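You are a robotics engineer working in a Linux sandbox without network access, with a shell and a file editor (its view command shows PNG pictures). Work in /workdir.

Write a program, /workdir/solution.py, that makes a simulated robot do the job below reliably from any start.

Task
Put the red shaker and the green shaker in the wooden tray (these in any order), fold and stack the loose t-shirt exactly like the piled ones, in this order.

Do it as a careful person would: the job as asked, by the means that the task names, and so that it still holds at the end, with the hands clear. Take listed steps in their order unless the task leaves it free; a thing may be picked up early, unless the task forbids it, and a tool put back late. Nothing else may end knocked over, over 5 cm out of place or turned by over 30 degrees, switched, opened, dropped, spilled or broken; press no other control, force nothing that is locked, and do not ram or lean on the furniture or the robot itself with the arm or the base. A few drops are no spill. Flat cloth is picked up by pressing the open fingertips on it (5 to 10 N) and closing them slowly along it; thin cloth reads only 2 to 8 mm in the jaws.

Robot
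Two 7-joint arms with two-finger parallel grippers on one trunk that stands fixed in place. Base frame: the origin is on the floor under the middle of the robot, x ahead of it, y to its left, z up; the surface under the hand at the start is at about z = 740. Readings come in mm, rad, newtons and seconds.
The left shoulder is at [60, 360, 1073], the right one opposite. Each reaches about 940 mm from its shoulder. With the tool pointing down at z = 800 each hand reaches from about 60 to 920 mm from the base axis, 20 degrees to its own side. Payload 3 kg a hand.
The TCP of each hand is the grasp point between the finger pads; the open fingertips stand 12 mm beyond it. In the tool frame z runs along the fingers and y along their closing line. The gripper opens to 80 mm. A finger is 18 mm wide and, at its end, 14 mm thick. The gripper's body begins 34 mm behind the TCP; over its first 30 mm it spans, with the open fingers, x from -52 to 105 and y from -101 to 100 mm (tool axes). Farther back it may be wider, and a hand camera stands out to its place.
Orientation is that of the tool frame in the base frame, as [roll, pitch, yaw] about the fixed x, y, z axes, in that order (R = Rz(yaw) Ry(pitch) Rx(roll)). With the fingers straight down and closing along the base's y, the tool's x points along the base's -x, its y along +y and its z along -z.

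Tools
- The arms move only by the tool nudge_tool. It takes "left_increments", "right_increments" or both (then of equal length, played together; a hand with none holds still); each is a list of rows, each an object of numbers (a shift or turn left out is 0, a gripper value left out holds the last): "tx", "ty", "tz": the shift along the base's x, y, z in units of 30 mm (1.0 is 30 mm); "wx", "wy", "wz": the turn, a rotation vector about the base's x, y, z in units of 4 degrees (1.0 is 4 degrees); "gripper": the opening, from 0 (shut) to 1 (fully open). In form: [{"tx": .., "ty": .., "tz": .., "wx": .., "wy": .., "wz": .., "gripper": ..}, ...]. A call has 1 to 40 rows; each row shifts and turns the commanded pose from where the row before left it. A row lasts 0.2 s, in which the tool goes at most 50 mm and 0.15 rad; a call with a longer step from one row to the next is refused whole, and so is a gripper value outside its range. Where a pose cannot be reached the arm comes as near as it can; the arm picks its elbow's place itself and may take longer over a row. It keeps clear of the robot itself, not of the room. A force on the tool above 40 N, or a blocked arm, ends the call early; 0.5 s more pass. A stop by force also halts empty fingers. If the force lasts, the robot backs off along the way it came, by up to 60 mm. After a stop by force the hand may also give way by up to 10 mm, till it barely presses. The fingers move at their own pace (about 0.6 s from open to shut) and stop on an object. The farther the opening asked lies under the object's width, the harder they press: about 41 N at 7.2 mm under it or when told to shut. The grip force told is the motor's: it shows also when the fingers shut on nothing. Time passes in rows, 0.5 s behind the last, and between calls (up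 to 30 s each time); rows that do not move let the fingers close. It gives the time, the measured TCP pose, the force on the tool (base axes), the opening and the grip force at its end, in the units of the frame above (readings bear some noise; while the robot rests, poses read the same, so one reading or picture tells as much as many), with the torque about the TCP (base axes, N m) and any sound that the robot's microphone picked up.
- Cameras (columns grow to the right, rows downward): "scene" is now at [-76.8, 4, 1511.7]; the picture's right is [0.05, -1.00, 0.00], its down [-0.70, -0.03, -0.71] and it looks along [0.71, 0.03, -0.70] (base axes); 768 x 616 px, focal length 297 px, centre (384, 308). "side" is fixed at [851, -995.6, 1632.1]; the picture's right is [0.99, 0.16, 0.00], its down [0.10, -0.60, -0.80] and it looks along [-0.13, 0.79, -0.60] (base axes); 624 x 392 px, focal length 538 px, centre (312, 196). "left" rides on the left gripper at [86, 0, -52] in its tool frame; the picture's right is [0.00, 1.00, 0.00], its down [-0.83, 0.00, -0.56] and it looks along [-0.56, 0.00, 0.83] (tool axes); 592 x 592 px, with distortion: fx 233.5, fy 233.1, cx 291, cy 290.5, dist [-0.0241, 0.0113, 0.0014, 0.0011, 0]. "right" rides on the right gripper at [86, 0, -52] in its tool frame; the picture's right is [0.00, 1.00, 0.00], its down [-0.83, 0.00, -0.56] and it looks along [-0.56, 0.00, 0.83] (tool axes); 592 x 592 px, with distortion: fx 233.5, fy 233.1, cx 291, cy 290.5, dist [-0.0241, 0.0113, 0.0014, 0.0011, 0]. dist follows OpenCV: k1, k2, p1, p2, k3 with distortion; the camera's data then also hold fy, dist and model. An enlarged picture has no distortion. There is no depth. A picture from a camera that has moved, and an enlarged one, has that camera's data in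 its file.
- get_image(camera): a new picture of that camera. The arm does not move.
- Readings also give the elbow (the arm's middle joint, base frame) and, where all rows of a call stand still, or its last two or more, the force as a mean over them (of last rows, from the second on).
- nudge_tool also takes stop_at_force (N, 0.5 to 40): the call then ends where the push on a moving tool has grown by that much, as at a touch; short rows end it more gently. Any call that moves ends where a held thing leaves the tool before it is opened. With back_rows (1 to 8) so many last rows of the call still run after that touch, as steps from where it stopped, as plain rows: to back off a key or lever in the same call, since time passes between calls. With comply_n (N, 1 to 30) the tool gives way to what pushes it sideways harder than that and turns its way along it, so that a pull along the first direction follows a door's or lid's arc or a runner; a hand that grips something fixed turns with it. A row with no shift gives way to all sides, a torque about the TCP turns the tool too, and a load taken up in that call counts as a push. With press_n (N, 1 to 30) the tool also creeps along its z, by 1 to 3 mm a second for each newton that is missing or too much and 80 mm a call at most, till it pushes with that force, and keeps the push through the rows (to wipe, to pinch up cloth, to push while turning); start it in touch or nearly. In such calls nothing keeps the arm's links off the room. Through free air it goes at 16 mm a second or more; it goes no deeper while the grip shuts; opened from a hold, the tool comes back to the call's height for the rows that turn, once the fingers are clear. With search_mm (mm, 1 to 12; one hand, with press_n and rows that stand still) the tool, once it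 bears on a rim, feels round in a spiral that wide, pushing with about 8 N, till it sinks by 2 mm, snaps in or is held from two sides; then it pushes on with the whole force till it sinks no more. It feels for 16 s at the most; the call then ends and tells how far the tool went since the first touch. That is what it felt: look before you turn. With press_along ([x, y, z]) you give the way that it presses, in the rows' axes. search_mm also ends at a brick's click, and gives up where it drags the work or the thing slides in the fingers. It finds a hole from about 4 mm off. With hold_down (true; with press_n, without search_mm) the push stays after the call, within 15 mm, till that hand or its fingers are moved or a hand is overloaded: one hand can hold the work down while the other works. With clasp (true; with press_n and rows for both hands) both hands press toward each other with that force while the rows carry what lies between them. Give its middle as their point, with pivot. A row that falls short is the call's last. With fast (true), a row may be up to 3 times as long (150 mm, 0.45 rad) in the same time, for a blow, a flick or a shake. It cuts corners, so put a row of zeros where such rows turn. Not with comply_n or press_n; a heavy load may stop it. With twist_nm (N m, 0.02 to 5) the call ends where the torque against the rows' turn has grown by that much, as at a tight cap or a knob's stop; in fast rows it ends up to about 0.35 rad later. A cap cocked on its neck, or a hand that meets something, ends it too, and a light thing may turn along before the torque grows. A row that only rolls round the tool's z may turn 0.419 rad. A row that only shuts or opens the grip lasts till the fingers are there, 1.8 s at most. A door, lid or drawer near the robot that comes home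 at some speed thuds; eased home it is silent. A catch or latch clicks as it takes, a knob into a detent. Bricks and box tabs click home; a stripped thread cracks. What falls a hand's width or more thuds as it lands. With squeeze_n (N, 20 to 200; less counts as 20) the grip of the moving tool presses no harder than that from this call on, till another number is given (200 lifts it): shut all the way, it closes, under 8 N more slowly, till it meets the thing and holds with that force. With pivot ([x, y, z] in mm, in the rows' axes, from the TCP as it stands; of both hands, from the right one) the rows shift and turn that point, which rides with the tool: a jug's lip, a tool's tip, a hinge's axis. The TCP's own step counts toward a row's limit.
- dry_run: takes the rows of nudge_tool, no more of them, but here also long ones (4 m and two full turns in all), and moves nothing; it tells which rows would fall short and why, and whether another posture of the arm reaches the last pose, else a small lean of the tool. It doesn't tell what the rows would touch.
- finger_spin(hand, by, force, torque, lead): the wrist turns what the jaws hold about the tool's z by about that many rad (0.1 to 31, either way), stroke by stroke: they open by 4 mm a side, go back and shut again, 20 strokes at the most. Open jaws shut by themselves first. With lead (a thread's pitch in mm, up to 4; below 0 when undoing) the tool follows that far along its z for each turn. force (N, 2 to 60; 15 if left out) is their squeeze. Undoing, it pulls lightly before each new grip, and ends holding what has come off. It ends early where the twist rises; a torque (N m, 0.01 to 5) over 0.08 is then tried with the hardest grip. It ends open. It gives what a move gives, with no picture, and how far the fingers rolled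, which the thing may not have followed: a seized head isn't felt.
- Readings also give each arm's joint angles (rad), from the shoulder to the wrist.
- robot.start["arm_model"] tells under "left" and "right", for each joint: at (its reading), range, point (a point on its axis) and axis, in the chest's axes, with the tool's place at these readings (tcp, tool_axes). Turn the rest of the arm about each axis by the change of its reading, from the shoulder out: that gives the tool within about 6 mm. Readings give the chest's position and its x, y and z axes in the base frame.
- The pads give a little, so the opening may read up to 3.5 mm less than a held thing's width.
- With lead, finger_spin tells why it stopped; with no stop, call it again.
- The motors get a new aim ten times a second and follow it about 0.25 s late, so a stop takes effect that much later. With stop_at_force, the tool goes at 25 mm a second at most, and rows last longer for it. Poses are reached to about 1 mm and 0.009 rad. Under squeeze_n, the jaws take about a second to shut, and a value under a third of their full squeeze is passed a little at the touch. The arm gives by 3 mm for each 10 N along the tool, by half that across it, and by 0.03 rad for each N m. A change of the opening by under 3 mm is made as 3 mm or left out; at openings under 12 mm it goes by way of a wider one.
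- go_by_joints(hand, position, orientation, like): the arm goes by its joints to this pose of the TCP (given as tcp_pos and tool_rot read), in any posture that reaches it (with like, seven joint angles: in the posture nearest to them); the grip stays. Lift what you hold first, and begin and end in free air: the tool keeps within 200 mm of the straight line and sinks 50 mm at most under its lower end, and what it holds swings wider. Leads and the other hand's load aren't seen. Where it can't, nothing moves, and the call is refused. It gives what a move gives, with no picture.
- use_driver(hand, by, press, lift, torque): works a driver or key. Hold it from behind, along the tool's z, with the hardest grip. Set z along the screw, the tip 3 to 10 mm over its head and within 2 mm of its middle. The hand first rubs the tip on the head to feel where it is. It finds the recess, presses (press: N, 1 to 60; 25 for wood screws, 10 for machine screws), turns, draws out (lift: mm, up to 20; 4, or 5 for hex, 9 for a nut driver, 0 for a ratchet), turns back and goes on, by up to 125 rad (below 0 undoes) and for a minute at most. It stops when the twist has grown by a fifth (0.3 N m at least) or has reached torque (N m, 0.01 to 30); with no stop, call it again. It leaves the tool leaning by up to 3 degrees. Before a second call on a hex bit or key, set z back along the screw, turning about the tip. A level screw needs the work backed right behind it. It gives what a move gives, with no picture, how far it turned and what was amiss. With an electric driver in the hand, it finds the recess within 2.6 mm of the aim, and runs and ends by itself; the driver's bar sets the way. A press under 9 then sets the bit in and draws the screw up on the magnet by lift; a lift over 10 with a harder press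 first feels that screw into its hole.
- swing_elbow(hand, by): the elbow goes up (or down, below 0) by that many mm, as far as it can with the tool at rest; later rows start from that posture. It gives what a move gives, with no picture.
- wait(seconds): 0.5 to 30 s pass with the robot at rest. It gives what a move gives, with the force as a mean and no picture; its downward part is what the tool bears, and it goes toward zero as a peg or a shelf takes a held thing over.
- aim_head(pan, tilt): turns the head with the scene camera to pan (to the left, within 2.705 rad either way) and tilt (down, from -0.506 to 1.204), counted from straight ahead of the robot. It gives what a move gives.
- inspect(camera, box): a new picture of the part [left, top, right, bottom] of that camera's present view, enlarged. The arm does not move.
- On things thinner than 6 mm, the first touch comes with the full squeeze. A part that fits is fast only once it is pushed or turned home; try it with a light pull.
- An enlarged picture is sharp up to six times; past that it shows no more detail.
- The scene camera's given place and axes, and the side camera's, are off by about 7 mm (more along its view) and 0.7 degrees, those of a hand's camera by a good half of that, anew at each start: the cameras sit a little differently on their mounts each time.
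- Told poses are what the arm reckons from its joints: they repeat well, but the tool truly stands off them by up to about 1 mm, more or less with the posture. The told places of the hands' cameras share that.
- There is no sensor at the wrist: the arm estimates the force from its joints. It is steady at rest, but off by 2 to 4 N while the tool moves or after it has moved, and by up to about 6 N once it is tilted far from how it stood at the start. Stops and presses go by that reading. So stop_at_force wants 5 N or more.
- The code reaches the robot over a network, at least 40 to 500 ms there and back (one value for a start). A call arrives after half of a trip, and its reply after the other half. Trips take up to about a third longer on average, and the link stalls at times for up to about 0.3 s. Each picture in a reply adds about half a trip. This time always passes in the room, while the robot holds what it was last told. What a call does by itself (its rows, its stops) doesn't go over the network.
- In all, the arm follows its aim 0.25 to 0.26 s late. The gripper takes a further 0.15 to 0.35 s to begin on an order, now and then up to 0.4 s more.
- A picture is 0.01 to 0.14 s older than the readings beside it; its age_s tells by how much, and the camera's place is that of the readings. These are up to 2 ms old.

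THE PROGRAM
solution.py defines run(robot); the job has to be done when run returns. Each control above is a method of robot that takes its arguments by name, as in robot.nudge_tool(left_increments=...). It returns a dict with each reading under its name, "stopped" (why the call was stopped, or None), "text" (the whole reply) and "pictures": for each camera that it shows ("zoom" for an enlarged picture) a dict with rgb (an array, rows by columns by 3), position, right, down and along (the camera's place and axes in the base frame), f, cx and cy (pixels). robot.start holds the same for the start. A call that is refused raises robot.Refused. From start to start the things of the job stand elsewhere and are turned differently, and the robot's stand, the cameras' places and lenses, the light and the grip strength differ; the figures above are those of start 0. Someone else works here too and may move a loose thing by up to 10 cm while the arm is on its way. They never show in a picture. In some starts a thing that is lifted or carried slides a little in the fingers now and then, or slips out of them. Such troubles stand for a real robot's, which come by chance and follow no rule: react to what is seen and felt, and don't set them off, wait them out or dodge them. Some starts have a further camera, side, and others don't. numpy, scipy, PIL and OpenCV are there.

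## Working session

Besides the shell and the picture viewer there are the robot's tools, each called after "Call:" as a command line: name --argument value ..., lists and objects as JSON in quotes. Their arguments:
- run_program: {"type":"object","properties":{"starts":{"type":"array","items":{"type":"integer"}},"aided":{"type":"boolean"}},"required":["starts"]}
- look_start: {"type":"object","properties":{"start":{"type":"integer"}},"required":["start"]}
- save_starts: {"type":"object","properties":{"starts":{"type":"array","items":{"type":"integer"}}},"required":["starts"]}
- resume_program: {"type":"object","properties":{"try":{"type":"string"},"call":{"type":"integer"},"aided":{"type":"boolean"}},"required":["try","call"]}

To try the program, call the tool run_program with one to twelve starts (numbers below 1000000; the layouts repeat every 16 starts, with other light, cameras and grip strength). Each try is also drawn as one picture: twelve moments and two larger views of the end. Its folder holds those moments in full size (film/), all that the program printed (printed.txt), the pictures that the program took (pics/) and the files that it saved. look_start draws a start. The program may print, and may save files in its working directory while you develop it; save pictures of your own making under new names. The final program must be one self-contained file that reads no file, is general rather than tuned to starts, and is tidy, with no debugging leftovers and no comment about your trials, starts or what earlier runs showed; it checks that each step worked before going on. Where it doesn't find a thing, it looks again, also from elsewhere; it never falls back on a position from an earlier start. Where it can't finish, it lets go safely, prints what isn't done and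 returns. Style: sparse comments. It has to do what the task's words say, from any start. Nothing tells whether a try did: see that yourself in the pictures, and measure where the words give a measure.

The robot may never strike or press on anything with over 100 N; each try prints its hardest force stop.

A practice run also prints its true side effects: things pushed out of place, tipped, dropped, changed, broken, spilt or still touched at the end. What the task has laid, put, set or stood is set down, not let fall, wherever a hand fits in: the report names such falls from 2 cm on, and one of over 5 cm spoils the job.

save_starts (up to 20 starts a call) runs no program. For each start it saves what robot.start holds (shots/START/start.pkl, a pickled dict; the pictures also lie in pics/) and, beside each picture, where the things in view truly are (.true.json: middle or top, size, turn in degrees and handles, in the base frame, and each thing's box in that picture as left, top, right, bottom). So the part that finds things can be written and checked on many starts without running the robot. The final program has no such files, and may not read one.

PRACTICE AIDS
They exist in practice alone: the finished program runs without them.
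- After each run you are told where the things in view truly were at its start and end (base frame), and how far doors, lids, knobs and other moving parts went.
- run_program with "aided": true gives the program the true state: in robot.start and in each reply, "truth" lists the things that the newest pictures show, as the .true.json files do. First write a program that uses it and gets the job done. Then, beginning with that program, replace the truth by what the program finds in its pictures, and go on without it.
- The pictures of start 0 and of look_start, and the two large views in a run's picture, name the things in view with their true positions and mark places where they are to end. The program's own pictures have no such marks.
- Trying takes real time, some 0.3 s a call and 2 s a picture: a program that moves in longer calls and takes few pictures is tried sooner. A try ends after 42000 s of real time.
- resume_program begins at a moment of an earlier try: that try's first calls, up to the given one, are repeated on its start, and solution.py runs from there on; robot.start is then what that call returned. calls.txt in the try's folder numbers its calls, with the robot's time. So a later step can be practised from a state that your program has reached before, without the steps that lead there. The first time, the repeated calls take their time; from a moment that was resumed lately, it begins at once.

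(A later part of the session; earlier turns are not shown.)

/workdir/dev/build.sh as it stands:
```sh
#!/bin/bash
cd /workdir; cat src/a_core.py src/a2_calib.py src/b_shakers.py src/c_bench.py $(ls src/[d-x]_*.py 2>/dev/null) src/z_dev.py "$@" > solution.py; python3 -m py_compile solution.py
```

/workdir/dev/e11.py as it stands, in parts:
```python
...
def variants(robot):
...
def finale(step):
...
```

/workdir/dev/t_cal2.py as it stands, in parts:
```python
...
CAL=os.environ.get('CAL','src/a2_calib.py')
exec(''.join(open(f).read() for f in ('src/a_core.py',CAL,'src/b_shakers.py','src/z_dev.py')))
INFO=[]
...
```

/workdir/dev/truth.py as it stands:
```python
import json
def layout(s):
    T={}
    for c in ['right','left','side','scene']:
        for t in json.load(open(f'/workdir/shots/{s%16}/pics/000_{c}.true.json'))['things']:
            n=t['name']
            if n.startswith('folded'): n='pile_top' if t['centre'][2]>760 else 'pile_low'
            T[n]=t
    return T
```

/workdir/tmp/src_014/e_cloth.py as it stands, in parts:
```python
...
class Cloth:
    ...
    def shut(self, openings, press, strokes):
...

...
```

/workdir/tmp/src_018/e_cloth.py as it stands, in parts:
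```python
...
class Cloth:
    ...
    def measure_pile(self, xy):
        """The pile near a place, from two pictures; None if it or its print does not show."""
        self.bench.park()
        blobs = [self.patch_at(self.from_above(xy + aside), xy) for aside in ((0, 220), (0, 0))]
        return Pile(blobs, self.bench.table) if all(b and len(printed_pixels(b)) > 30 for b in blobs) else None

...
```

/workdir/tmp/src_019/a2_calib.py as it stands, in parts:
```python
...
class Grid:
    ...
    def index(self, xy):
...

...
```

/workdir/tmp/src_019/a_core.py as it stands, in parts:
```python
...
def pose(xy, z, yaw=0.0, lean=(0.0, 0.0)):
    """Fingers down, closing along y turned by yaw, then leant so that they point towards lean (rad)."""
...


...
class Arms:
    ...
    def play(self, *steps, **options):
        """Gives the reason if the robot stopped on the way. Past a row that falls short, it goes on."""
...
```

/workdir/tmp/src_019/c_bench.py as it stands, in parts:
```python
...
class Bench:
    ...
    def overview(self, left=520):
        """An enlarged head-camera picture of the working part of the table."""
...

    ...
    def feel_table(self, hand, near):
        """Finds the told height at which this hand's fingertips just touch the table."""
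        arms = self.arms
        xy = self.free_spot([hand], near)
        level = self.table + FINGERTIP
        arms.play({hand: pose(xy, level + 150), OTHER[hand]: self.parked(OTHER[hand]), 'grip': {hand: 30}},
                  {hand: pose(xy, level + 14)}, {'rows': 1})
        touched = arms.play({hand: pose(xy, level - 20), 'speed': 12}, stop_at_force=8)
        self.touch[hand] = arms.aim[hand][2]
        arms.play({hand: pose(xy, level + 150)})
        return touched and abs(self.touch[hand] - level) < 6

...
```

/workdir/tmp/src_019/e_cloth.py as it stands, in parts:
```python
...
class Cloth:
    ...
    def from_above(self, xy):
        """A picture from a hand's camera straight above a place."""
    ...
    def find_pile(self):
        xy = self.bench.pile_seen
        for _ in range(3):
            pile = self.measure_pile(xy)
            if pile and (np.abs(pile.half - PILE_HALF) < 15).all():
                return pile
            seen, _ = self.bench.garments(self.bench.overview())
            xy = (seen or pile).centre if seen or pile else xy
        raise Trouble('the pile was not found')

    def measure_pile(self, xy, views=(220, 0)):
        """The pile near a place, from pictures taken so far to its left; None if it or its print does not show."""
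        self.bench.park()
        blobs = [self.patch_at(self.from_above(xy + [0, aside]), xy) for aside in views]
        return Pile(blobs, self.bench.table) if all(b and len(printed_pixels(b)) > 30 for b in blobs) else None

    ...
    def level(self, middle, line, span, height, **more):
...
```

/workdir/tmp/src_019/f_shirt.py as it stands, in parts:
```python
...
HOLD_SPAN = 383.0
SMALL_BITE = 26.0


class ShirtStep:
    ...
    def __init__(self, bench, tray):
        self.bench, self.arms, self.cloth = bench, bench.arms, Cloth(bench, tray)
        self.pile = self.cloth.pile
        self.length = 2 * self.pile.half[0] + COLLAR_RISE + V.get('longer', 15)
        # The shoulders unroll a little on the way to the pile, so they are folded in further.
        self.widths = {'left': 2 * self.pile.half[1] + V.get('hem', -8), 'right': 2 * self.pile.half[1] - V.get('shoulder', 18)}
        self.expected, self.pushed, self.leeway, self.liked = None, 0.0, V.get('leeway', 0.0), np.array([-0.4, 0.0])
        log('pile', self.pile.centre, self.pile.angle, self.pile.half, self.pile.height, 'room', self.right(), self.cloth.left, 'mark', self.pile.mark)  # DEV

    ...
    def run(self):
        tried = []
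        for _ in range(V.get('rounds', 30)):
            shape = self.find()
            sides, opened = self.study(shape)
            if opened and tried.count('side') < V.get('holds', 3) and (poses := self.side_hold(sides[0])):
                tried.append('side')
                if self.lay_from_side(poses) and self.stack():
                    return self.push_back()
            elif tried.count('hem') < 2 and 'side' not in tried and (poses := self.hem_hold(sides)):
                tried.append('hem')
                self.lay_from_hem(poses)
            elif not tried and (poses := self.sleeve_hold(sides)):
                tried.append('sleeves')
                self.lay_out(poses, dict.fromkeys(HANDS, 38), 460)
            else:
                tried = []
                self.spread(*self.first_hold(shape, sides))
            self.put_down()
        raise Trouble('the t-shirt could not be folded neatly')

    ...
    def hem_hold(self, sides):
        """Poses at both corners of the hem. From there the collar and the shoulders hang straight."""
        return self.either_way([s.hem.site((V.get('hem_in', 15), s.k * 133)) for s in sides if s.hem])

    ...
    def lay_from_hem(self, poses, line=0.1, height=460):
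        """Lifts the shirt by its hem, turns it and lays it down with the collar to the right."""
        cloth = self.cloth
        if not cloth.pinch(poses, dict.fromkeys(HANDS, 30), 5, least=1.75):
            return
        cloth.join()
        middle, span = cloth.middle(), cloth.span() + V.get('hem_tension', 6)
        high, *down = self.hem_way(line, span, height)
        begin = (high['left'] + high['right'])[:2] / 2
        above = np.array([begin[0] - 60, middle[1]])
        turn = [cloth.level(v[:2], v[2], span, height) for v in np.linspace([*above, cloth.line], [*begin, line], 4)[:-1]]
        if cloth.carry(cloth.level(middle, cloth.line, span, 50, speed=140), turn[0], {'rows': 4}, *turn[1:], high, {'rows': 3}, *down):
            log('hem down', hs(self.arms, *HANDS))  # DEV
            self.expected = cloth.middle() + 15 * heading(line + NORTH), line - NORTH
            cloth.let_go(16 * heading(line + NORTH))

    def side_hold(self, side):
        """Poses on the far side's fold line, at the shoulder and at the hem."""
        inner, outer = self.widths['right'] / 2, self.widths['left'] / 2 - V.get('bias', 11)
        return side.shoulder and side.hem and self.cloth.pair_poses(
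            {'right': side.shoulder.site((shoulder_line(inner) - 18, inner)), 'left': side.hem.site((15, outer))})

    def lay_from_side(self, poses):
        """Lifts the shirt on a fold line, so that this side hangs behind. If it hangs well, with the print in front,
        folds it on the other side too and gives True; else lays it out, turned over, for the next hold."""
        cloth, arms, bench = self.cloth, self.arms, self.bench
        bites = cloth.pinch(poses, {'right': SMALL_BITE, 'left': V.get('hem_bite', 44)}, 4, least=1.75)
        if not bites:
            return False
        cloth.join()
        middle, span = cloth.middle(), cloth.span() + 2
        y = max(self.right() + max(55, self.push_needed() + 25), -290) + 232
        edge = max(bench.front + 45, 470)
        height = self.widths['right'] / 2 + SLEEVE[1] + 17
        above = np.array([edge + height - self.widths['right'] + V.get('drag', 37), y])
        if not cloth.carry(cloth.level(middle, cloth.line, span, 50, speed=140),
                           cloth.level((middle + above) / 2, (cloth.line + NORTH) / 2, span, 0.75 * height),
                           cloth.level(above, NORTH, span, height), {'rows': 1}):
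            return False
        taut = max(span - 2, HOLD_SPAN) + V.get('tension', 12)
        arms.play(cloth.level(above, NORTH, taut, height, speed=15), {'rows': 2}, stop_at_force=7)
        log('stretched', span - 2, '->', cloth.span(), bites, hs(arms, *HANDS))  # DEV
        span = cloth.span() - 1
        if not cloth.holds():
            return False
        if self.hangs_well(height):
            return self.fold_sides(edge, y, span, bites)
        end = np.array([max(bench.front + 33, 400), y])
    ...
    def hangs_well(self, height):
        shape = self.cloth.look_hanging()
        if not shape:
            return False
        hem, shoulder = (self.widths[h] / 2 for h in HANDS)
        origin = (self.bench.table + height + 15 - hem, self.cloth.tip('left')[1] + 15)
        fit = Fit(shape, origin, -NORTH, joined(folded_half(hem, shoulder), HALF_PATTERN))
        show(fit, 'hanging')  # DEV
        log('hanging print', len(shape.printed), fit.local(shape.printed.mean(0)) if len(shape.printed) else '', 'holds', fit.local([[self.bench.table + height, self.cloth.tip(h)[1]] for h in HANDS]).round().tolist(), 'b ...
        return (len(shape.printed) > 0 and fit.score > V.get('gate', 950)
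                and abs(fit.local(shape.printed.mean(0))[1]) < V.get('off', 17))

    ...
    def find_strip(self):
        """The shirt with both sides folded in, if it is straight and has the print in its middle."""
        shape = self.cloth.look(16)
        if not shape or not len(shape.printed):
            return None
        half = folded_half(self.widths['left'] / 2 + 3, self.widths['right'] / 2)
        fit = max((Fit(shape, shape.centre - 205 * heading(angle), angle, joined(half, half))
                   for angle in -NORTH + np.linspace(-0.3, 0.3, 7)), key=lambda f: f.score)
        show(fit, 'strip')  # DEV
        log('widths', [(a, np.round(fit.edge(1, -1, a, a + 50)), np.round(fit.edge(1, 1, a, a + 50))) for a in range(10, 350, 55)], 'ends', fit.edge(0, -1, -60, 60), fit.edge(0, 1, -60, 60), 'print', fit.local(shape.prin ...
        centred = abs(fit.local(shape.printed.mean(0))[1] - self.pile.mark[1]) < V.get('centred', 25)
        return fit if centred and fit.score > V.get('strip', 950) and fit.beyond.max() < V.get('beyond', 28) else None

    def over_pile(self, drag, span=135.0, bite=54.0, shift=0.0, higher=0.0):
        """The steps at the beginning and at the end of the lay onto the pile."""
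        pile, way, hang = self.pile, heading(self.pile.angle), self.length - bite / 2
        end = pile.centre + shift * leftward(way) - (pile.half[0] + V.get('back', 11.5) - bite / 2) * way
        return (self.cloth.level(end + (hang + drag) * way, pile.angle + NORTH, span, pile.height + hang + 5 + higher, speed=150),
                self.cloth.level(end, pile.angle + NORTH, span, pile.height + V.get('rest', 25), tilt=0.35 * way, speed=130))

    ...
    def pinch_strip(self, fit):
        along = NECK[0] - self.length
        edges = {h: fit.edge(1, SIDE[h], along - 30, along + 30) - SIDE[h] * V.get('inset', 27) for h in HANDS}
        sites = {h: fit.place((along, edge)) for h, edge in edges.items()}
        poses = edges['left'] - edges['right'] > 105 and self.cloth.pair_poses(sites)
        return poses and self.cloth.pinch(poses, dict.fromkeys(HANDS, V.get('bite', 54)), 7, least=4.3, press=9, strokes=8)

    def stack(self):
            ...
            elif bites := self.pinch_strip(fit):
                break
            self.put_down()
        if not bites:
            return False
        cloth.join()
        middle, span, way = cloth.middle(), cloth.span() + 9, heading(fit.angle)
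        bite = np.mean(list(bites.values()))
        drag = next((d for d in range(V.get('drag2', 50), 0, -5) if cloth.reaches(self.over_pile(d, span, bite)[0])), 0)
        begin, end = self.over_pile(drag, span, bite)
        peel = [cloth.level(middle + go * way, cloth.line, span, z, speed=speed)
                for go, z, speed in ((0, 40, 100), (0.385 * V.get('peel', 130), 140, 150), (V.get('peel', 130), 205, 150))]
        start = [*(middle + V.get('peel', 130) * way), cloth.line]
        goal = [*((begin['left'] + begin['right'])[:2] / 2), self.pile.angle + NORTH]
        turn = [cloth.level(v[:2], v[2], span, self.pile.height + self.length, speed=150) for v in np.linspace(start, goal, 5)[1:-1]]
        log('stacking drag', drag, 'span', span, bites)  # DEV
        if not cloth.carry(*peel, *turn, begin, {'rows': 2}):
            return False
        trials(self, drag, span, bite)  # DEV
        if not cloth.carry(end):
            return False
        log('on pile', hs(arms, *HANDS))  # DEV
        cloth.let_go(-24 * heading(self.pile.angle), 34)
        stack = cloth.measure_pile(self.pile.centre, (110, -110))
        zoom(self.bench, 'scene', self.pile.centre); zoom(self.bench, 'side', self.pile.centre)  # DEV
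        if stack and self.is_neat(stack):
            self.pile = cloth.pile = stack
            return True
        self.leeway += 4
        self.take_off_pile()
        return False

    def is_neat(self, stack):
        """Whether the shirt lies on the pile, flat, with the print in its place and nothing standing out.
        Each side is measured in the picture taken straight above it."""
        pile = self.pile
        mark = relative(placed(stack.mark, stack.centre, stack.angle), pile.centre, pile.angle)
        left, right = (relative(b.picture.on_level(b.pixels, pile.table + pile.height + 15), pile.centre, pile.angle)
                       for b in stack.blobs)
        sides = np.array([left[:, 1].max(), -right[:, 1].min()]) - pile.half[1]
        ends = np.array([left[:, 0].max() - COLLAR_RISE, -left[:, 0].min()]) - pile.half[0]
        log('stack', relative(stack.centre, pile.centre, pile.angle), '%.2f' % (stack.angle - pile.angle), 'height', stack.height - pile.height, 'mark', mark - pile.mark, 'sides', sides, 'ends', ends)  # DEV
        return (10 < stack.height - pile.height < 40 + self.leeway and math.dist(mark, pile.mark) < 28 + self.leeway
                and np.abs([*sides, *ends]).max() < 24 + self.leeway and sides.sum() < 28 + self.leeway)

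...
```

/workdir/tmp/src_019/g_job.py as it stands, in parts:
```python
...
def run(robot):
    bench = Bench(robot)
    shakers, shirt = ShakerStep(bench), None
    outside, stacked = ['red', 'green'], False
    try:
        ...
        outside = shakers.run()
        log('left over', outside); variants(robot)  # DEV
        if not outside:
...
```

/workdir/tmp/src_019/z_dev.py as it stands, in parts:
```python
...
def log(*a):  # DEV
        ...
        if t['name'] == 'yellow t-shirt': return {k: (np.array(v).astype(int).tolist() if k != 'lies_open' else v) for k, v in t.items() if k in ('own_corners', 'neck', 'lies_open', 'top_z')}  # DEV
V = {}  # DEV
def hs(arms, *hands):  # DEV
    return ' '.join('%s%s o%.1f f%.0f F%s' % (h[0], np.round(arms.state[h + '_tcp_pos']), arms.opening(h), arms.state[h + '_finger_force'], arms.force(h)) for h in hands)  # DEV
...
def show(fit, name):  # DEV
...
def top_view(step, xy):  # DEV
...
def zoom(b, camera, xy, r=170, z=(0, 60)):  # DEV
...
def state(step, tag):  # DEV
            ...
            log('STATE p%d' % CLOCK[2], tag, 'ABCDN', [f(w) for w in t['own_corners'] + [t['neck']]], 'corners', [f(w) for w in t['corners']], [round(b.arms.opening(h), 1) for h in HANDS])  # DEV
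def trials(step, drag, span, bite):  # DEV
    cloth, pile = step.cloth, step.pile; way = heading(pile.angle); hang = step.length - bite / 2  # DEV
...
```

View /workdir/tmp/m.png

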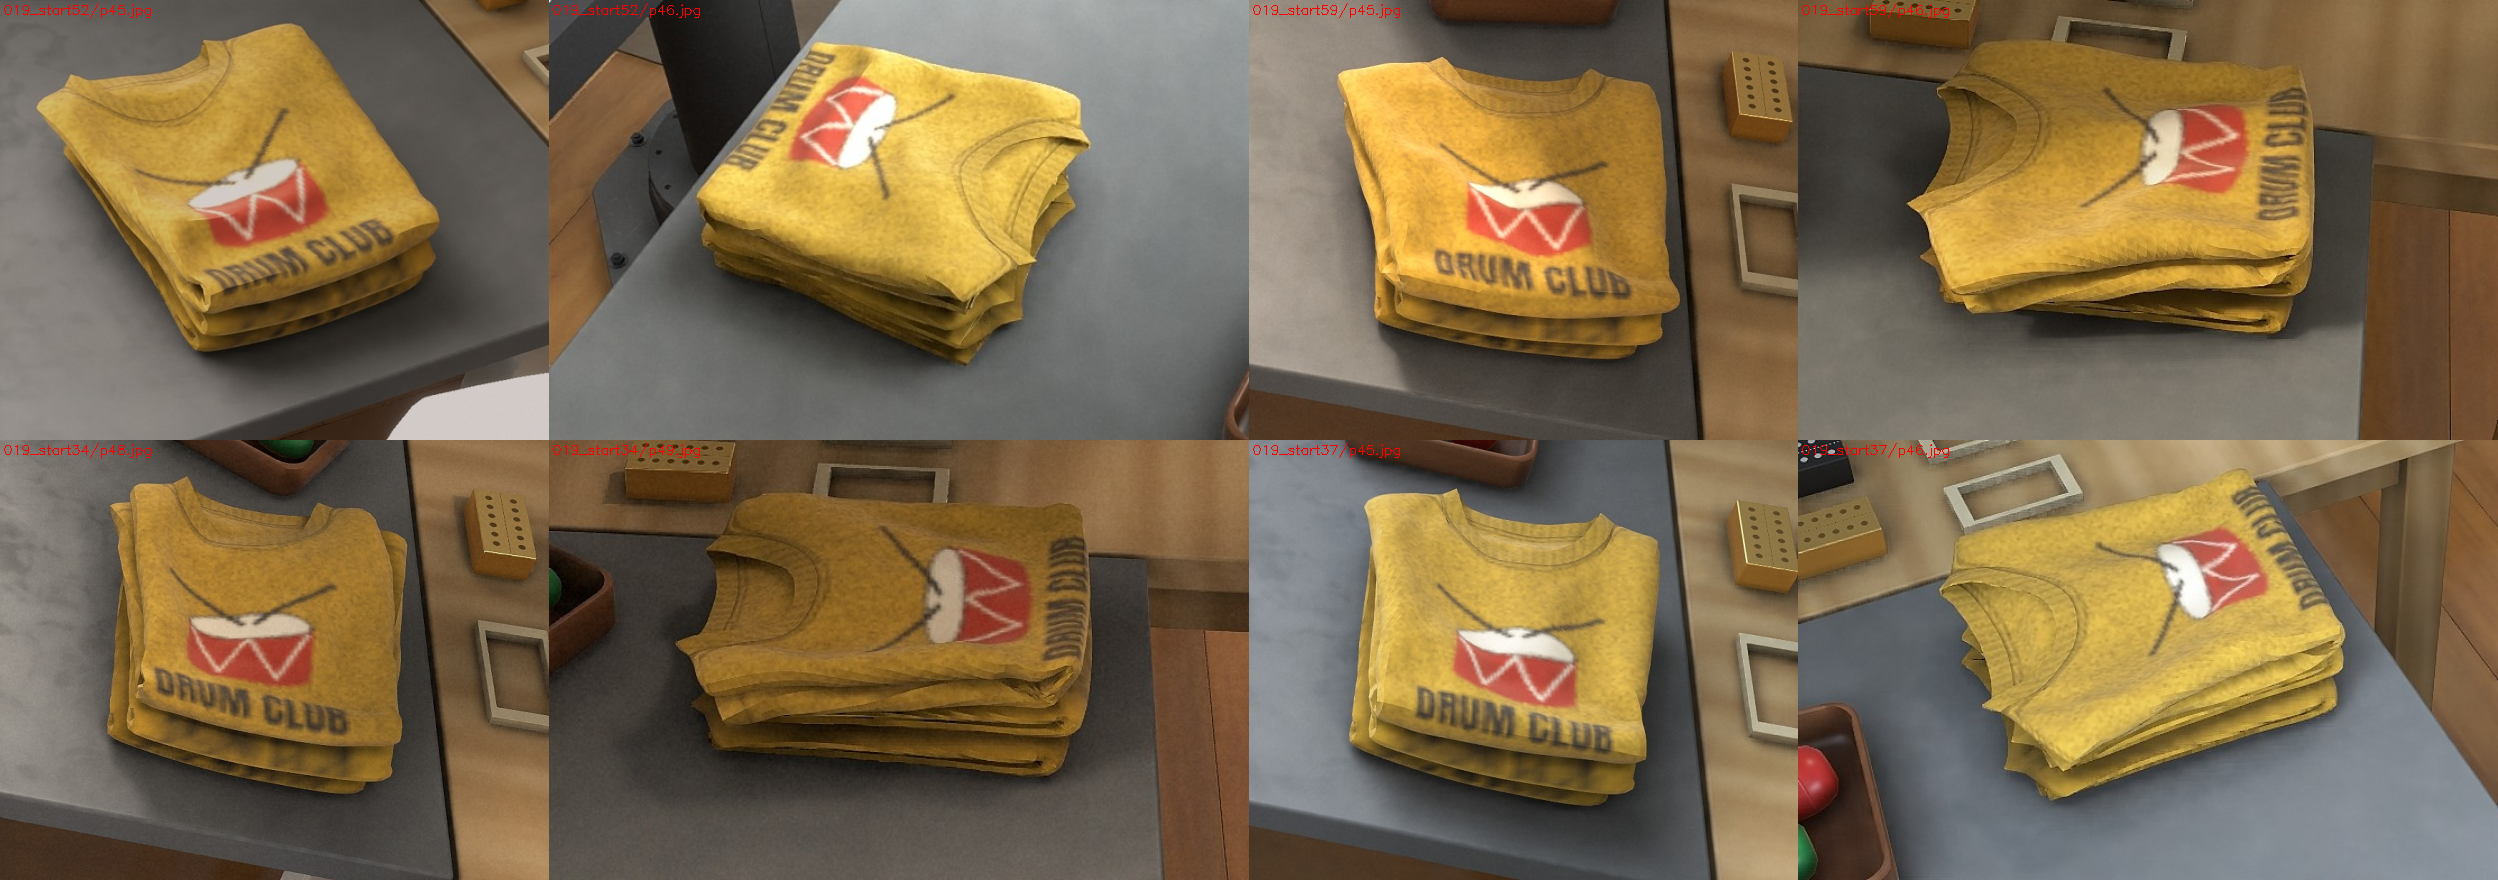

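```bash
cd /workdir && python - <<'E'
import re
def sub(f, a, b, n=1):
    s=open(f).read(); assert s.count(a)>=1, (f,a); open(f,'w').write(s.replace(a,b) if n==0 else s.replace(a,b,n))
f='src/e_cloth.py'
sub(f,"""        for _ in range(3):
            pile = self.measure_pile(xy)
""","""        for aside in ((-70, 200), (-70, -170), (-170, 40), (30, 150)):
            pile = self.measure_pile(xy, (aside, (0, 0)))
""")
sub(f,"""    def measure_pile(self, xy, views=(220, 0)):
        \"\"\"The pile near a place, from pictures taken so far to its left; None if it or its print does not show.\"\"\"""",
"""    def measure_pile(self, xy, views):
        \"\"\"The pile near a place, from pictures taken at these offsets; None if it or its print does not show.\"\"\"""")
sub(f,"self.from_above(xy + [0, aside])","self.from_above(xy + aside)")
f='src/c_bench.py'
sub(f,"""{hand: pose(xy, level + 14)}, {'rows': 1})
        touched = arms.play({hand: pose(xy, level - 20), 'speed': 12}, stop_at_force=8)""",
"""{hand: pose(xy, level + 12)}, {'rows': 1})
        touched = arms.play({hand: pose(xy, level - 15), 'speed': 8}, stop_at_force=8)""")
f='src/f_shirt.py'
sub(f,"COLLAR_RISE + V.get('longer', 15)","COLLAR_RISE + FOLD_TAKES")
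sub(f,"""        # The shoulders unroll a little on the way to the pile, so they are folded in further.
        self.widths = {'left': 2 * self.pile.half[1] + V.get('hem', -8), 'right': 2 * self.pile.half[1] - V.get('shoulder', 18)}
        self.expected, self.pushed, self.leeway, self.liked = None, 0.0, V.get('leeway', 0.0), np.array([-0.4, 0.0])""",
"""        # Hem and shoulders unroll a little on the way to the pile, so they are folded in further.
        self.widths = {'left': 2 * self.pile.half[1] - 10, 'right': 2 * self.pile.half[1] - 16}
        self.expected, self.pushed, self.leeway, self.liked = None, 0.0, 0.0, np.array([-0.4, 0.0])""")
sub(f,"SMALL_BITE = 26.0\n","SMALL_BITE, HEM_BITE, STRIP_BITE = 26.0, 44.0, 54.0\nFOLD_TAKES = 15.0\n")
sub(f,"V.get('rounds', 30)","30")
sub(f,"V.get('holds', 3)","3")
sub(f,"V.get('hem_in', 15)","15")
sub(f,"V.get('hem_tension', 6)","6")
sub(f,"V.get('bias', 11)","11")
sub(f,"V.get('hem_bite', 44)","HEM_BITE")
sub(f,"V.get('drag', 37)","37")
sub(f,"V.get('tension', 12)","12")
sub(f,"V.get('gate', 950)","950")
sub(f,"V.get('off', 17)","17")
sub(f,"V.get('centred', 25)","25")
sub(f,"V.get('strip', 950)","950")
sub(f,"V.get('beyond', 28)","28")
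sub(f,"span=135.0, bite=54.0, shift=0.0, higher=0.0)","span=135.0, bite=STRIP_BITE, shift=0.0)")
sub(f,"hang + 5 + higher","hang + 5")
sub(f,"V.get('back', 11.5)","11.5")
sub(f,"V.get('rest', 25)","25")
sub(f,"V.get('inset', 27)","27")
sub(f,"V.get('bite', 54)","STRIP_BITE")
sub(f,"V.get('drag2', 50)","50")
sub(f,"""        peel = [cloth.level(middle + go * way, cloth.line, span, z, speed=speed)
                for go, z, speed in ((0, 40, 100), (0.385 * V.get('peel', 130), 140, 150), (V.get('peel', 130), 205, 150))]
        start = [*(middle + V.get('peel', 130) * way), cloth.line]
""","""        # Lifting towards the collar drags the hem's half along, which keeps its flaps shut.
        peel = [cloth.level(middle + go * way, cloth.line, span, z, speed=speed)
                for go, z, speed in ((0, 40, 100), (50, 140, 150), (130, 205, 150))]
        start = [*(middle + 130 * way), cloth.line]
""")
sub(f,"trials(self, drag, span, bite)  # DEV","state(self, 'hang')  # DEV")
sub(f,"cloth.measure_pile(self.pile.centre, (110, -110))","cloth.measure_pile(self.pile.centre, ((-35, 110), (-35, -110)))")
sub(f,"self.leeway += 4","self.leeway += 3")
sub(f,"""math.dist(mark, pile.mark) < 28 + self.leeway
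                and np.abs([*sides, *ends]).max() < 24 + self.leeway and sides.sum() < 28 + self.leeway)""",
"""math.dist(mark, pile.mark) < 25 + self.leeway
                and np.abs([*sides, *ends]).max() < 21 + self.leeway and sides.sum() < 26 + self.leeway)""")
sub('src/g_job.py',"; variants(robot)","")
s=open('src/z_dev.py').read(); s=s[:s.index('def trials(')]; s=s.replace("V = {}  # DEV\n","")
s+='''def finale(step):  # DEV
    b = step.bench; c = step.cloth.pile.centre  # DEV
    b.overview()  # DEV
    if step.pushed: top_view(step, c); zoom(b, 'scene', c); zoom(b, 'side', c)  # DEV
    log('end', [{k: v for k, v in t.items() if k in ('name', 'centre', 'corners', 'top_z', 'size', 'yaw')} for t in b.arms.state.get('truth') or [] if 'shirt' in t['name']])  # DEV
'''
open('src/z_dev.py','w').write(s)
E
grep -n "V\.get\|V\[" src/*.py; sed -n 80,140p dev/mock.py
```

```text
            d.update(position=np.array(s.st[camera+'_tcp_pos'])+r.apply([86,0,-52]),right=r.apply([0,1,0]),down=r.apply([-0.829,0,-0.559]),along=r.apply([-0.559,0,0.829]))
        d['rgb']=s.render(d); s.st['t']+=0.3
        return {**s.st,'pictures':{camera if box is None else 'zoom':d}}
    def get_image(s,camera): return s.pic(camera)
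    def inspect(s,camera,box): return s.pic(camera,box)
class FakeTray: room=S.Tray.room
def go(k,variant=None):
    open('log.txt','w').close(); S.CLOCK[2]=0; S.V.clear(); S.V.update(rounds=6); S.V.update(variant or {})
    r=Robot(k); b=S.Bench(r); r.arms=b.arms
    b.middle=(np.array(r.T['pile_top']['centre'][:2])+r.T['yellow t-shirt']['centre'][:2])/2
    b.pile_seen=np.array(r.T['pile_top']['centre'][:2]); b.head_view=b.arms.picture('scene'); b.front,b.back=450+r.off[0],985+r.off[0]; b.touch=dict.fromkeys(S.HANDS,752.2)
    tray=FakeTray(); tray.centre=np.array(r.T['shaker tray']['top'][:2]); tray.angle=math.radians(r.T['shaker tray']['yaw']); tray.half=np.array([75,55.])
    st=getattr(S,'DevStep',S.ShirtStep)(b,tray); r.step=st; cl=st.cloth
    old=cl.let_go
    def let_go(*a,**kw):
        L,Rr=(cl.tip(h) for h in S.HANDS); who=sys._getframe(1).f_code.co_name; who=sys._getframe(2).f_code.co_name if who=='lay_out' else who; old(*a,**kw); r.lays+=1; r.seq.append(who)
        r.printed=None
        if who=='spread' and kw.get('hands'):
            r.seq[-1]='trail'
            r.shirt=L+np.array([(25,-10),(80,250),(20,480),(-70,300),(-25,-10)],float)*[1,-1 if L[1]>st.right()+300 else 1]
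        elif who=='lay_from_hem':
            a=S.angle_of(L-Rr)-math.pi/2; P=S.PATTERN if r.edge else np.array([p for p in S.PATTERN if abs(p[1])<160]); r.shirt=S.placed(P,(L+Rr)/2-15*S.heading(a),a)
        elif who=='run' or who=='spread' and r.edge:
            r.shirt=S.placed(np.array([(0,155),(240,157),(228,191),(305,254),(330,150),(340,0),(330,-150),(305,-254),(228,-191),(240,-157),(0,-155)],float),(L+Rr)/2-[300,0],0.0)
        elif who=='spread':
            r.shirt=S.placed(np.array([S.HEM,S.ARMPIT,S.CUFF,S.SLEEVE,S.SHOULDER,S.NECK,(420,22),(420,-22),(432,-53),(380,-142),(305,-254),(228,-191),(240,-157),(150,-100)],float)*[1,-1]-[0,-155],L+[10,15],math.radians(-139))
        elif who=='lay_from_side': r.shirt=S.placed(S.joined(S.HALF_PATTERN,S.folded_half(90,80)),np.array([L[0]+75,L[1]+15]),-math.pi/2)
        elif who=='fold_sides':
            o=np.array([L[0]-76,L[1]+15]); r.shirt=S.placed(S.joined(S.folded_half(93,80),S.folded_half(93,80)),o,-math.pi/2)
            r.printed=S.placed([(245,-32),(245,32),(280,32),(280,-32)],o,-math.pi/2)
        elif who=='stack': r.stacked=1
    cl.let_go=let_go
    try: st.run(); res='ok'
    except S.Trouble as e: res=repr(e)
    L=open('log.txt').read()
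    print(k,res,'t %.0f'%r.st['t'],' '.join(w[-6:] for w in r.seq),'pushed %.0f'%st.pushed,[l.split('] ',1)[1][:56] for l in L.split('\n') if 'hem way' in l],r.worst[:4])
    return L
if __name__=='__main__':
    ks=[int(a) for a in sys.argv[1:]]
    for k in ks: L=go(k)
    if len(ks)==1: print('\n'.join(l[:170] for l in L.split('\n')[:200] if not any(w in l for w in (' None','travel','follow','down','shut'))))
```

```bash
cd /workdir && sed -i 's/; S.V.clear(); S.V.update(rounds=6); S.V.update(variant or {})//' dev/mock.py && dev/build.sh && (timeout 560 python dev/mock.py 0 1 2 3 4 5 6 7 > tmp/ma.txt 2>&1 & M=a timeout 560 python dev/mock.py 8 9 10 11 12 13 14 15 > tmp/mb.txt 2>&1; wait); cut -c1-260 tmp/ma.txt tmp/mb.txt
```

```text
0 ok t 243 trail spread run om_hem _sides stack pushed 0 ['hem way 10 55 1.09 460 [ 647.35 -119.36] [598.38 368.69]'] []
1 ok t 212 trail spread om_hem _sides stack pushed 0 ['hem way 10 55 1.09 460 [647.39 -97.43] [598.42 390.62] ['] []
2 ok t 244 trail spread run om_hem _sides stack pushed 0 ['hem way 10 30 1.04 460 [645.15 -67.18] [598.43 398.48] ['] []
3 ok t 227 trail spread om_hem _sides stack pushed 15 ['hem way 10 55 1.09 460 [ 597.14 -194.05] [548.18 294.  ]'] []
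4 ok t 275 trail spread run om_hem _sides stack pushed 5 ['hem way 10 55 1.04 425 [ 578.85 -286.94] [535.77 142.5 ]'] [{'left near': (0, array([ 340.,  417., 1080.,   -0.,    0.,   -0.]))}]
5 ok t 212 trail spread om_hem _sides stack pushed 0 ['hem way 10 30 1.04 460 [645.14 -56.58] [598.42 409.08] ['] [{'right': (2, array([458.57, 407.24, 765.6 ,   0.1 ,   0.22,   0.36]))}]
6 ok t 244 trail spread run om_hem _sides stack pushed 0 ['hem way 10 30 1.09 460 [647.42 -70.74] [598.46 417.31] ['] [{'right': (-5, array([458.59, 415.45, 765.6 ,   0.1 ,   0.21,   0.36]))}]
7 ok t 212 trail spread om_hem _sides stack pushed 0 ['hem way 10 55 1.09 460 [647.43 -78.42] [598.47 409.63] ['] [{'right': (1, array([458.57, 407.78, 765.6 ,   0.1 ,   0.22,   0.36]))}]
8 ok t 244 trail spread run om_hem _sides stack pushed 0 ['hem way 10 30 1.04 460 [644.98 -51.02] [598.25 414.64] ['] [{'right': (-3, array([458.57, 412.8 , 765.6 ,   0.1 ,   0.22,   0.36]))}]
9 ok t 212 trail spread om_hem _sides stack pushed 0 ['hem way 10 55 1.09 460 [ 647.24 -115.58] [598.28 372.47]'] []
10 ok t 243 trail spread run om_hem _sides stack pushed 0 ['hem way 10 55 1.09 460 [ 647.52 -184.42] [598.55 303.63]'] []
11 ok t 213 trail spread om_hem _sides stack pushed 0 ['hem way 40 30 1.04 460 [645.02 -14.72] [598.3  450.94] ['] [{'right': (-4, array([457.5 , 446.76, 795.34,   0.1 ,   0.32,   0.58]))}]
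12 ok t 243 trail spread run om_hem _sides stack pushed 0 ['hem way 10 55 1.09 460 [ 647.21 -155.87] [598.24 332.18]'] [{'right': (1, array([460.73, 334.47, 764.37,   0.1 ,   0.03,   0.  ]))}]
13 ok t 243 trail spread om_hem _sides stack pushed 4 ['hem way 10 55 1.09 460 [ 585.47 -245.05] [536.5 243. ] ['] [{'right near': (0, array([ 346., -398., 1070.,    0.,    0.,    0.]))}, {'left near': (0, array([ 341.,  413., 1078.,   -0.,    0.,   -0.]))}]
14 ok t 244 trail spread run om_hem _sides stack pushed 0 ['hem way 10 30 1.04 460 [645.15 -48.07] [598.43 417.59] ['] [{'right': (-6, array([458.59, 415.73, 765.6 ,   0.1 ,   0.21,   0.36]))}]
15 ok t 211 trail spread om_hem _sides stack pushed 0 ['hem way 10 55 1.09 460 [ 585.23 -192.55] [536.26 295.5 ]'] [{'right near': (0, array([ 346., -385., 1070.,    0.,    0.,    0.]))}, {'left near': (0, array([ 329.,  465., 1090.,   -0.,    0.,   -0.]))}]
```

```bash
cd /workdir && cp -r src tmp/src_020
```

```text
(no output)
```

Call:
run_program --starts '[48,35,38,40,45,46]' --aided true

```text
start 48: the program ran to its end; ended at 385 s after 156 calls; force stops 0; side effects: none; picture: runs/020_start48/film.png
truly, at the start (base frame, mm): red shaker middle [539.0, -12.0, 760.0], turned 141.0 degrees; shaker tray top [905.0, -132.0, 745.0], turned -62.0 degrees; green shaker middle [770.0, -20.0, 760.0], turned 61.0 degrees; yellow t-shirt middle [730.0, 176.0, 766.0], its own corners (two of the hem, then the upper outer ends) [[747.0, 167.0, 741.0], [721.0, 229.0, 741.0], [704.0, 268.0, 745.0], [786.0, 95.0, 741.0]], the middle of its top edge [745.0, 290.0, 741.0], 24% lying open; folded yellow t-shirt middle [599.0, -230.0, 771.0], turned -94.0 degrees; folded yellow t-shirt middle [609.0, -231.0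, 750.0], turned -97.0 degrees; pickup ring middle [625.0, -435.0, 744.0], turned -90.0 degrees; gold pickup middle [760.0, -435.0, 752.0], turned -90.0 degrees; pickup ring middle [625.0, -520.0, 744.0], turned -90.0 degrees; black pickup middle [760.0, -520.0, 752.0], turned -90.0 degrees; wooden tray middle [905.0, -132.0, 757.0], turned -62.0 degrees
truly, at the end (base frame, mm): red shaker middle [888.0, -143.0, 764.0], turned 127.0 degrees; shaker tray top [904.0, -133.0, 745.0], turned -63.0 degrees; green shaker middle [910.0, -100.0, 764.0], turned 132.0 degrees; yellow t-shirt middle [594.0, -229.0, 794.0], its own corners (two of the hem, then the upper outer ends) [[698.0, -198.0, 786.0], [686.0, -280.0, 788.0], [647.0, -229.0, 786.0], [634.0, -297.0, 804.0]], the middle of its top edge [706.0, -217.0, 783.0], 28% lying open; tension nut middle [599.0, 599.0, 818.0], turned -90.0 degrees
truly, parts that move: second window handle turns from 0 (shut) to 90 (open) degrees: 0 at the start, 0 to 0 on the way, 0 at the end

start 35: the program ran to its end; ended at 360 s after 156 calls; force stops 0; side effects: none; picture: runs/020_start35/film.png
truly, at the start (base frame, mm): red shaker middle [497.0, -142.0, 760.0], turned 154.0 degrees; shaker tray top [827.0, -291.0, 745.0], turned -76.0 degrees; green shaker middle [594.0, -185.0, 760.0], turned 96.0 degrees; yellow t-shirt middle [594.0, -24.0, 766.0], its own corners (two of the hem, then the upper outer ends) [[611.0, -33.0, 741.0], [582.0, 28.0, 741.0], [563.0, 65.0, 745.0], [653.0, -103.0, 741.0]], the middle of its top edge [603.0, 90.0, 741.0], 24% lying open; folded yellow t-shirt middle [546.0, -404.0, 771.0], turned -89.0 degrees; folded yellow t-shirt middle [556.0, -400.0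, 750.0], turned -91.0 degrees; pickup ring middle [575.0, -585.0, 744.0], turned -90.0 degrees; gold pickup middle [710.0, -585.0, 752.0], turned -90.0 degrees; wooden tray middle [827.0, -291.0, 757.0], turned -76.0 degrees; pickup ring middle [575.0, -670.0, 744.0], turned -90.0 degrees
truly, at the end (base frame, mm): red shaker middle [805.0, -252.0, 764.0], turned 160.0 degrees; shaker tray top [827.0, -291.0, 745.0], turned -76.0 degrees; green shaker middle [845.0, -300.0, 764.0], turned 85.0 degrees; yellow t-shirt middle [543.0, -410.0, 797.0], its own corners (two of the hem, then the upper outer ends) [[630.0, -365.0, 791.0], [642.0, -463.0, 788.0], [590.0, -411.0, 799.0], [605.0, -453.0, 807.0]], the middle of its top edge [650.0, -412.0, 783.0], 28% lying open; tension nut middle [549.0, 449.0, 818.0], turned -90.0 degrees; drum hoop middle [610.0, 535.0, 806.0], turned -90.0 degrees; mesh head middle [599.0, 535.0, 800.0], turned -90.0 degrees; scrap tray middle [524.0, 735.0, 755.0], turned -90.0 degrees; pickup ring middle [575.0, -585.0, 744.0], turned -90.0 degrees
truly, parts that move: second window handle turns from 0 (shut) to 90 (open) degrees: 0 at the start, 0 to 0 on the way, 0 at the end

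start 38: the program ran to its end; ended at 380 s after 156 calls; force stops 0; side effects: none; picture: runs/020_start38/film.png
truly, at the start (base frame, mm): red shaker middle [771.0, 69.0, 760.0], turned 60.0 degrees; shaker tray top [897.0, -80.0, 745.0], turned -123.0 degrees; green shaker middle [571.0, 43.0, 760.0], turned 69.0 degrees; yellow t-shirt middle [722.0, 197.0, 766.0], its own corners (two of the hem, then the upper outer ends) [[740.0, 191.0, 741.0], [706.0, 248.0, 741.0], [684.0, 284.0, 745.0], [788.0, 124.0, 741.0]], the middle of its top edge [722.0, 312.0, 741.0], 24% lying open; folded yellow t-shirt middle [599.0, -158.0, 771.0], turned -85.0 degrees; folded yellow t-shirt middle [611.0, -151.0, 750.0], turned -88.0 degrees; pickup ring middle [625.0, -335.0, 744.0], turned -90.0 degrees; pickup ring middle [625.0, -420.0, 744.0], turned -90.0 degrees; gold pickup middle [760.0, -335.0, 752.0], turned -90.0 degrees; black pickup middle [760.0, -420.0, 752.0], turned -90.0 degrees; wooden tray middle [897.0, -80.0, 757.0], turned -123.0 degrees
truly, at the end (base frame, mm): red shaker middle [876.0, -117.0, 764.0], turned 142.0 degrees; shaker tray top [897.0, -80.0, 745.0], turned -123.0 degrees; green shaker middle [903.0, -55.0, 764.0], turned 112.0 degrees; yellow t-shirt middle [598.0, -165.0, 794.0], its own corners (two of the hem, then the upper outer ends) [[686.0, -110.0, 790.0], [696.0, -188.0, 788.0], [666.0, -144.0, 790.0], [657.0, -199.0, 803.0]], the middle of its top edge [707.0, -158.0, 783.0], 27% lying open; tension nut middle [599.0, 699.0, 818.0], turned -90.0 degrees

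start 40: the program ran to its end; ended at 950 s after 337 calls; force stops 0; side effects: none; picture: runs/020_start40/film.png
truly, at the start (base frame, mm): red shaker middle [591.0, 67.0, 760.0], turned 32.0 degrees; shaker tray top [904.0, -156.0, 745.0], turned -82.0 degrees; green shaker middle [727.0, 46.0, 760.0], turned 9.0 degrees; yellow t-shirt middle [708.0, 271.0, 766.0], its own corners (two of the hem, then the upper outer ends) [[726.0, 265.0, 741.0], [691.0, 322.0, 741.0], [668.0, 357.0, 745.0], [776.0, 200.0, 741.0]], the middle of its top edge [705.0, 386.0, 741.0], 24% lying open; folded yellow t-shirt middle [593.0, -137.0, 771.0], turned -87.0 degrees; folded yellow t-shirt middle [604.0, -132.0, 750.0], turned -90.0 degrees; pickup ring middle [625.0, -335.0, 744.0], turned -90.0 degrees; gold pickup middle [760.0, -335.0, 752.0], turned -90.0 degrees; wooden tray middle [904.0, -156.0, 757.0], turned -82.0 degrees; pickup ring middle [625.0, -420.0, 744.0], turned -90.0 degrees
truly, at the end (base frame, mm): red shaker middle [898.0, -168.0, 764.0], turned 96.0 degrees; shaker tray top [904.0, -155.0, 745.0], turned -82.0 degrees; green shaker middle [923.0, -126.0, 764.0], turned 81.0 degrees; yellow t-shirt middle [588.0, -141.0, 795.0], its own corners (two of the hem, then the upper outer ends) [[688.0, -93.0, 785.0], [680.0, -189.0, 797.0], [631.0, -140.0, 786.0], [630.0, -201.0, 808.0]], the middle of its top edge [703.0, -126.0, 784.0], 27% lying open; tension nut middle [599.0, 699.0, 818.0], turned -90.0 degrees

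start 45: the program ran to its end; ended at 1069 s after 400 calls; force stops 0; side effects: none; picture: runs/020_start45/film.png
truly, at the start (base frame, mm): red shaker middle [475.0, -177.0, 760.0], turned 157.0 degrees; shaker tray top [761.0, -417.0, 745.0], turned -113.0 degrees; green shaker middle [648.0, -272.0, 760.0], turned -179.0 degrees; yellow t-shirt middle [596.0, -41.0, 766.0], its own corners (two of the hem, then the upper outer ends) [[612.0, -49.0, 741.0], [585.0, 12.0, 741.0], [567.0, 50.0, 745.0], [654.0, -120.0, 741.0]], the middle of its top edge [607.0, 74.0, 741.0], 24% lying open; folded yellow t-shirt middle [499.0, -447.0, 771.0], turned -94.0 degrees; folded yellow t-shirt middle [509.0, -448.0, 750.0], turned -97.0 degrees; pickup ring middle [525.0, -635.0, 744.0], turned -90.0 degrees; tension nut middle [499.0, 399.0, 818.0], turned -90.0 degrees; pickup ring middle [525.0, -720.0, 744.0], turned -90.0 degrees; gold pickup middle [660.0, -635.0, 752.0], turned -90.0 degrees; wooden tray middle [761.0, -417.0, 757.0], turned -113.0 degrees; black pickup middle [660.0, -720.0, 752.0], turned -90.0 degrees; drum hoop middle [560.0, 485.0, 806.0], turned -90.0 degrees
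truly, at the end (base frame, mm): red shaker middle [738.0, -441.0, 764.0], turned 147.0 degrees; shaker tray top [761.0, -417.0, 745.0], turned -113.0 degrees; green shaker middle [766.0, -384.0, 764.0], turned 158.0 degrees; yellow t-shirt middle [495.0, -430.0, 796.0], its own corners (two of the hem, then the upper outer ends) [[574.0, -397.0, 792.0], [591.0, -524.0, 795.0], [533.0, -416.0, 792.0], [550.0, -467.0, 804.0]], the middle of its top edge [605.0, -441.0, 783.0], 29% lying open; tension nut middle [499.0, 399.0, 818.0], turned -90.0 degrees; drum hoop middle [560.0, 485.0, 806.0], turned -90.0 degrees; mesh head middle [549.0, 485.0, 800.0], turned -90.0 degrees; scrap tray middle [474.0, 685.0, 755.0], turned -90.0 degrees; folded yellow t-shirt middle [498.0, -431.0, 771.0], turned -93.0 degrees; pickup ring middle [525.0, -635.0, 744.0], turned -90.0 degrees; pickup ring middle [525.0, -720.0, 744.0], turned -90.0 degrees; folded yellow t-shirt middle [508.0, -431.0, 750.0], turned -95.0 degrees
truly, parts that move: second window handle turns from 0 (shut) to 90 (open) degrees: 0 at the start, 0 to 0 on the way, 0 at the end

start 46: the program ran to its end; ended at 375 s after 155 calls; force stops 0; side effects: none; picture: runs/020_start46/film.png
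truly, at the start (base frame, mm): red shaker middle [702.0, 29.0, 760.0], turned -20.0 degrees; shaker tray top [846.0, -101.0, 745.0], turned -73.0 degrees; green shaker middle [514.0, 107.0, 760.0], turned -120.0 degrees; yellow t-shirt middle [656.0, 220.0, 766.0], its own corners (two of the hem, then the upper outer ends) [[674.0, 213.0, 741.0], [640.0, 271.0, 741.0], [618.0, 307.0, 745.0], [722.0, 147.0, 741.0]], the middle of its top edge [656.0, 335.0, 741.0], 24% lying open; folded yellow t-shirt middle [606.0, -137.0, 771.0], turned -95.0 degrees; folded yellow t-shirt middle [616.0, -139.0, 750.0], turned -97.0 degrees; pickup ring middle [625.0, -335.0, 744.0], turned -90.0 degrees; gold pickup middle [760.0, -335.0, 752.0], turned -90.0 degrees; pickup ring middle [625.0, -420.0, 744.0], turned -90.0 degrees; wooden tray middle [846.0, -101.0, 757.0], turned -73.0 degrees; tension nut middle [599.0, 699.0, 818.0], turned -90.0 degrees
truly, at the end (base frame, mm): red shaker middle [862.0, -85.0, 764.0], turned -60.0 degrees; shaker tray top [844.0, -102.0, 745.0], turned -73.0 degrees; green shaker middle [835.0, -136.0, 764.0], turned -86.0 degrees; yellow t-shirt middle [601.0, -134.0, 794.0], its own corners (two of the hem, then the upper outer ends) [[703.0, -100.0, 785.0], [690.0, -187.0, 787.0], [649.0, -149.0, 786.0], [654.0, -189.0, 802.0]], the middle of its top edge [717.0, -132.0, 783.0], 28% lying open; tension nut middle [599.0, 699.0, 818.0], turned -90.0 degrees
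```

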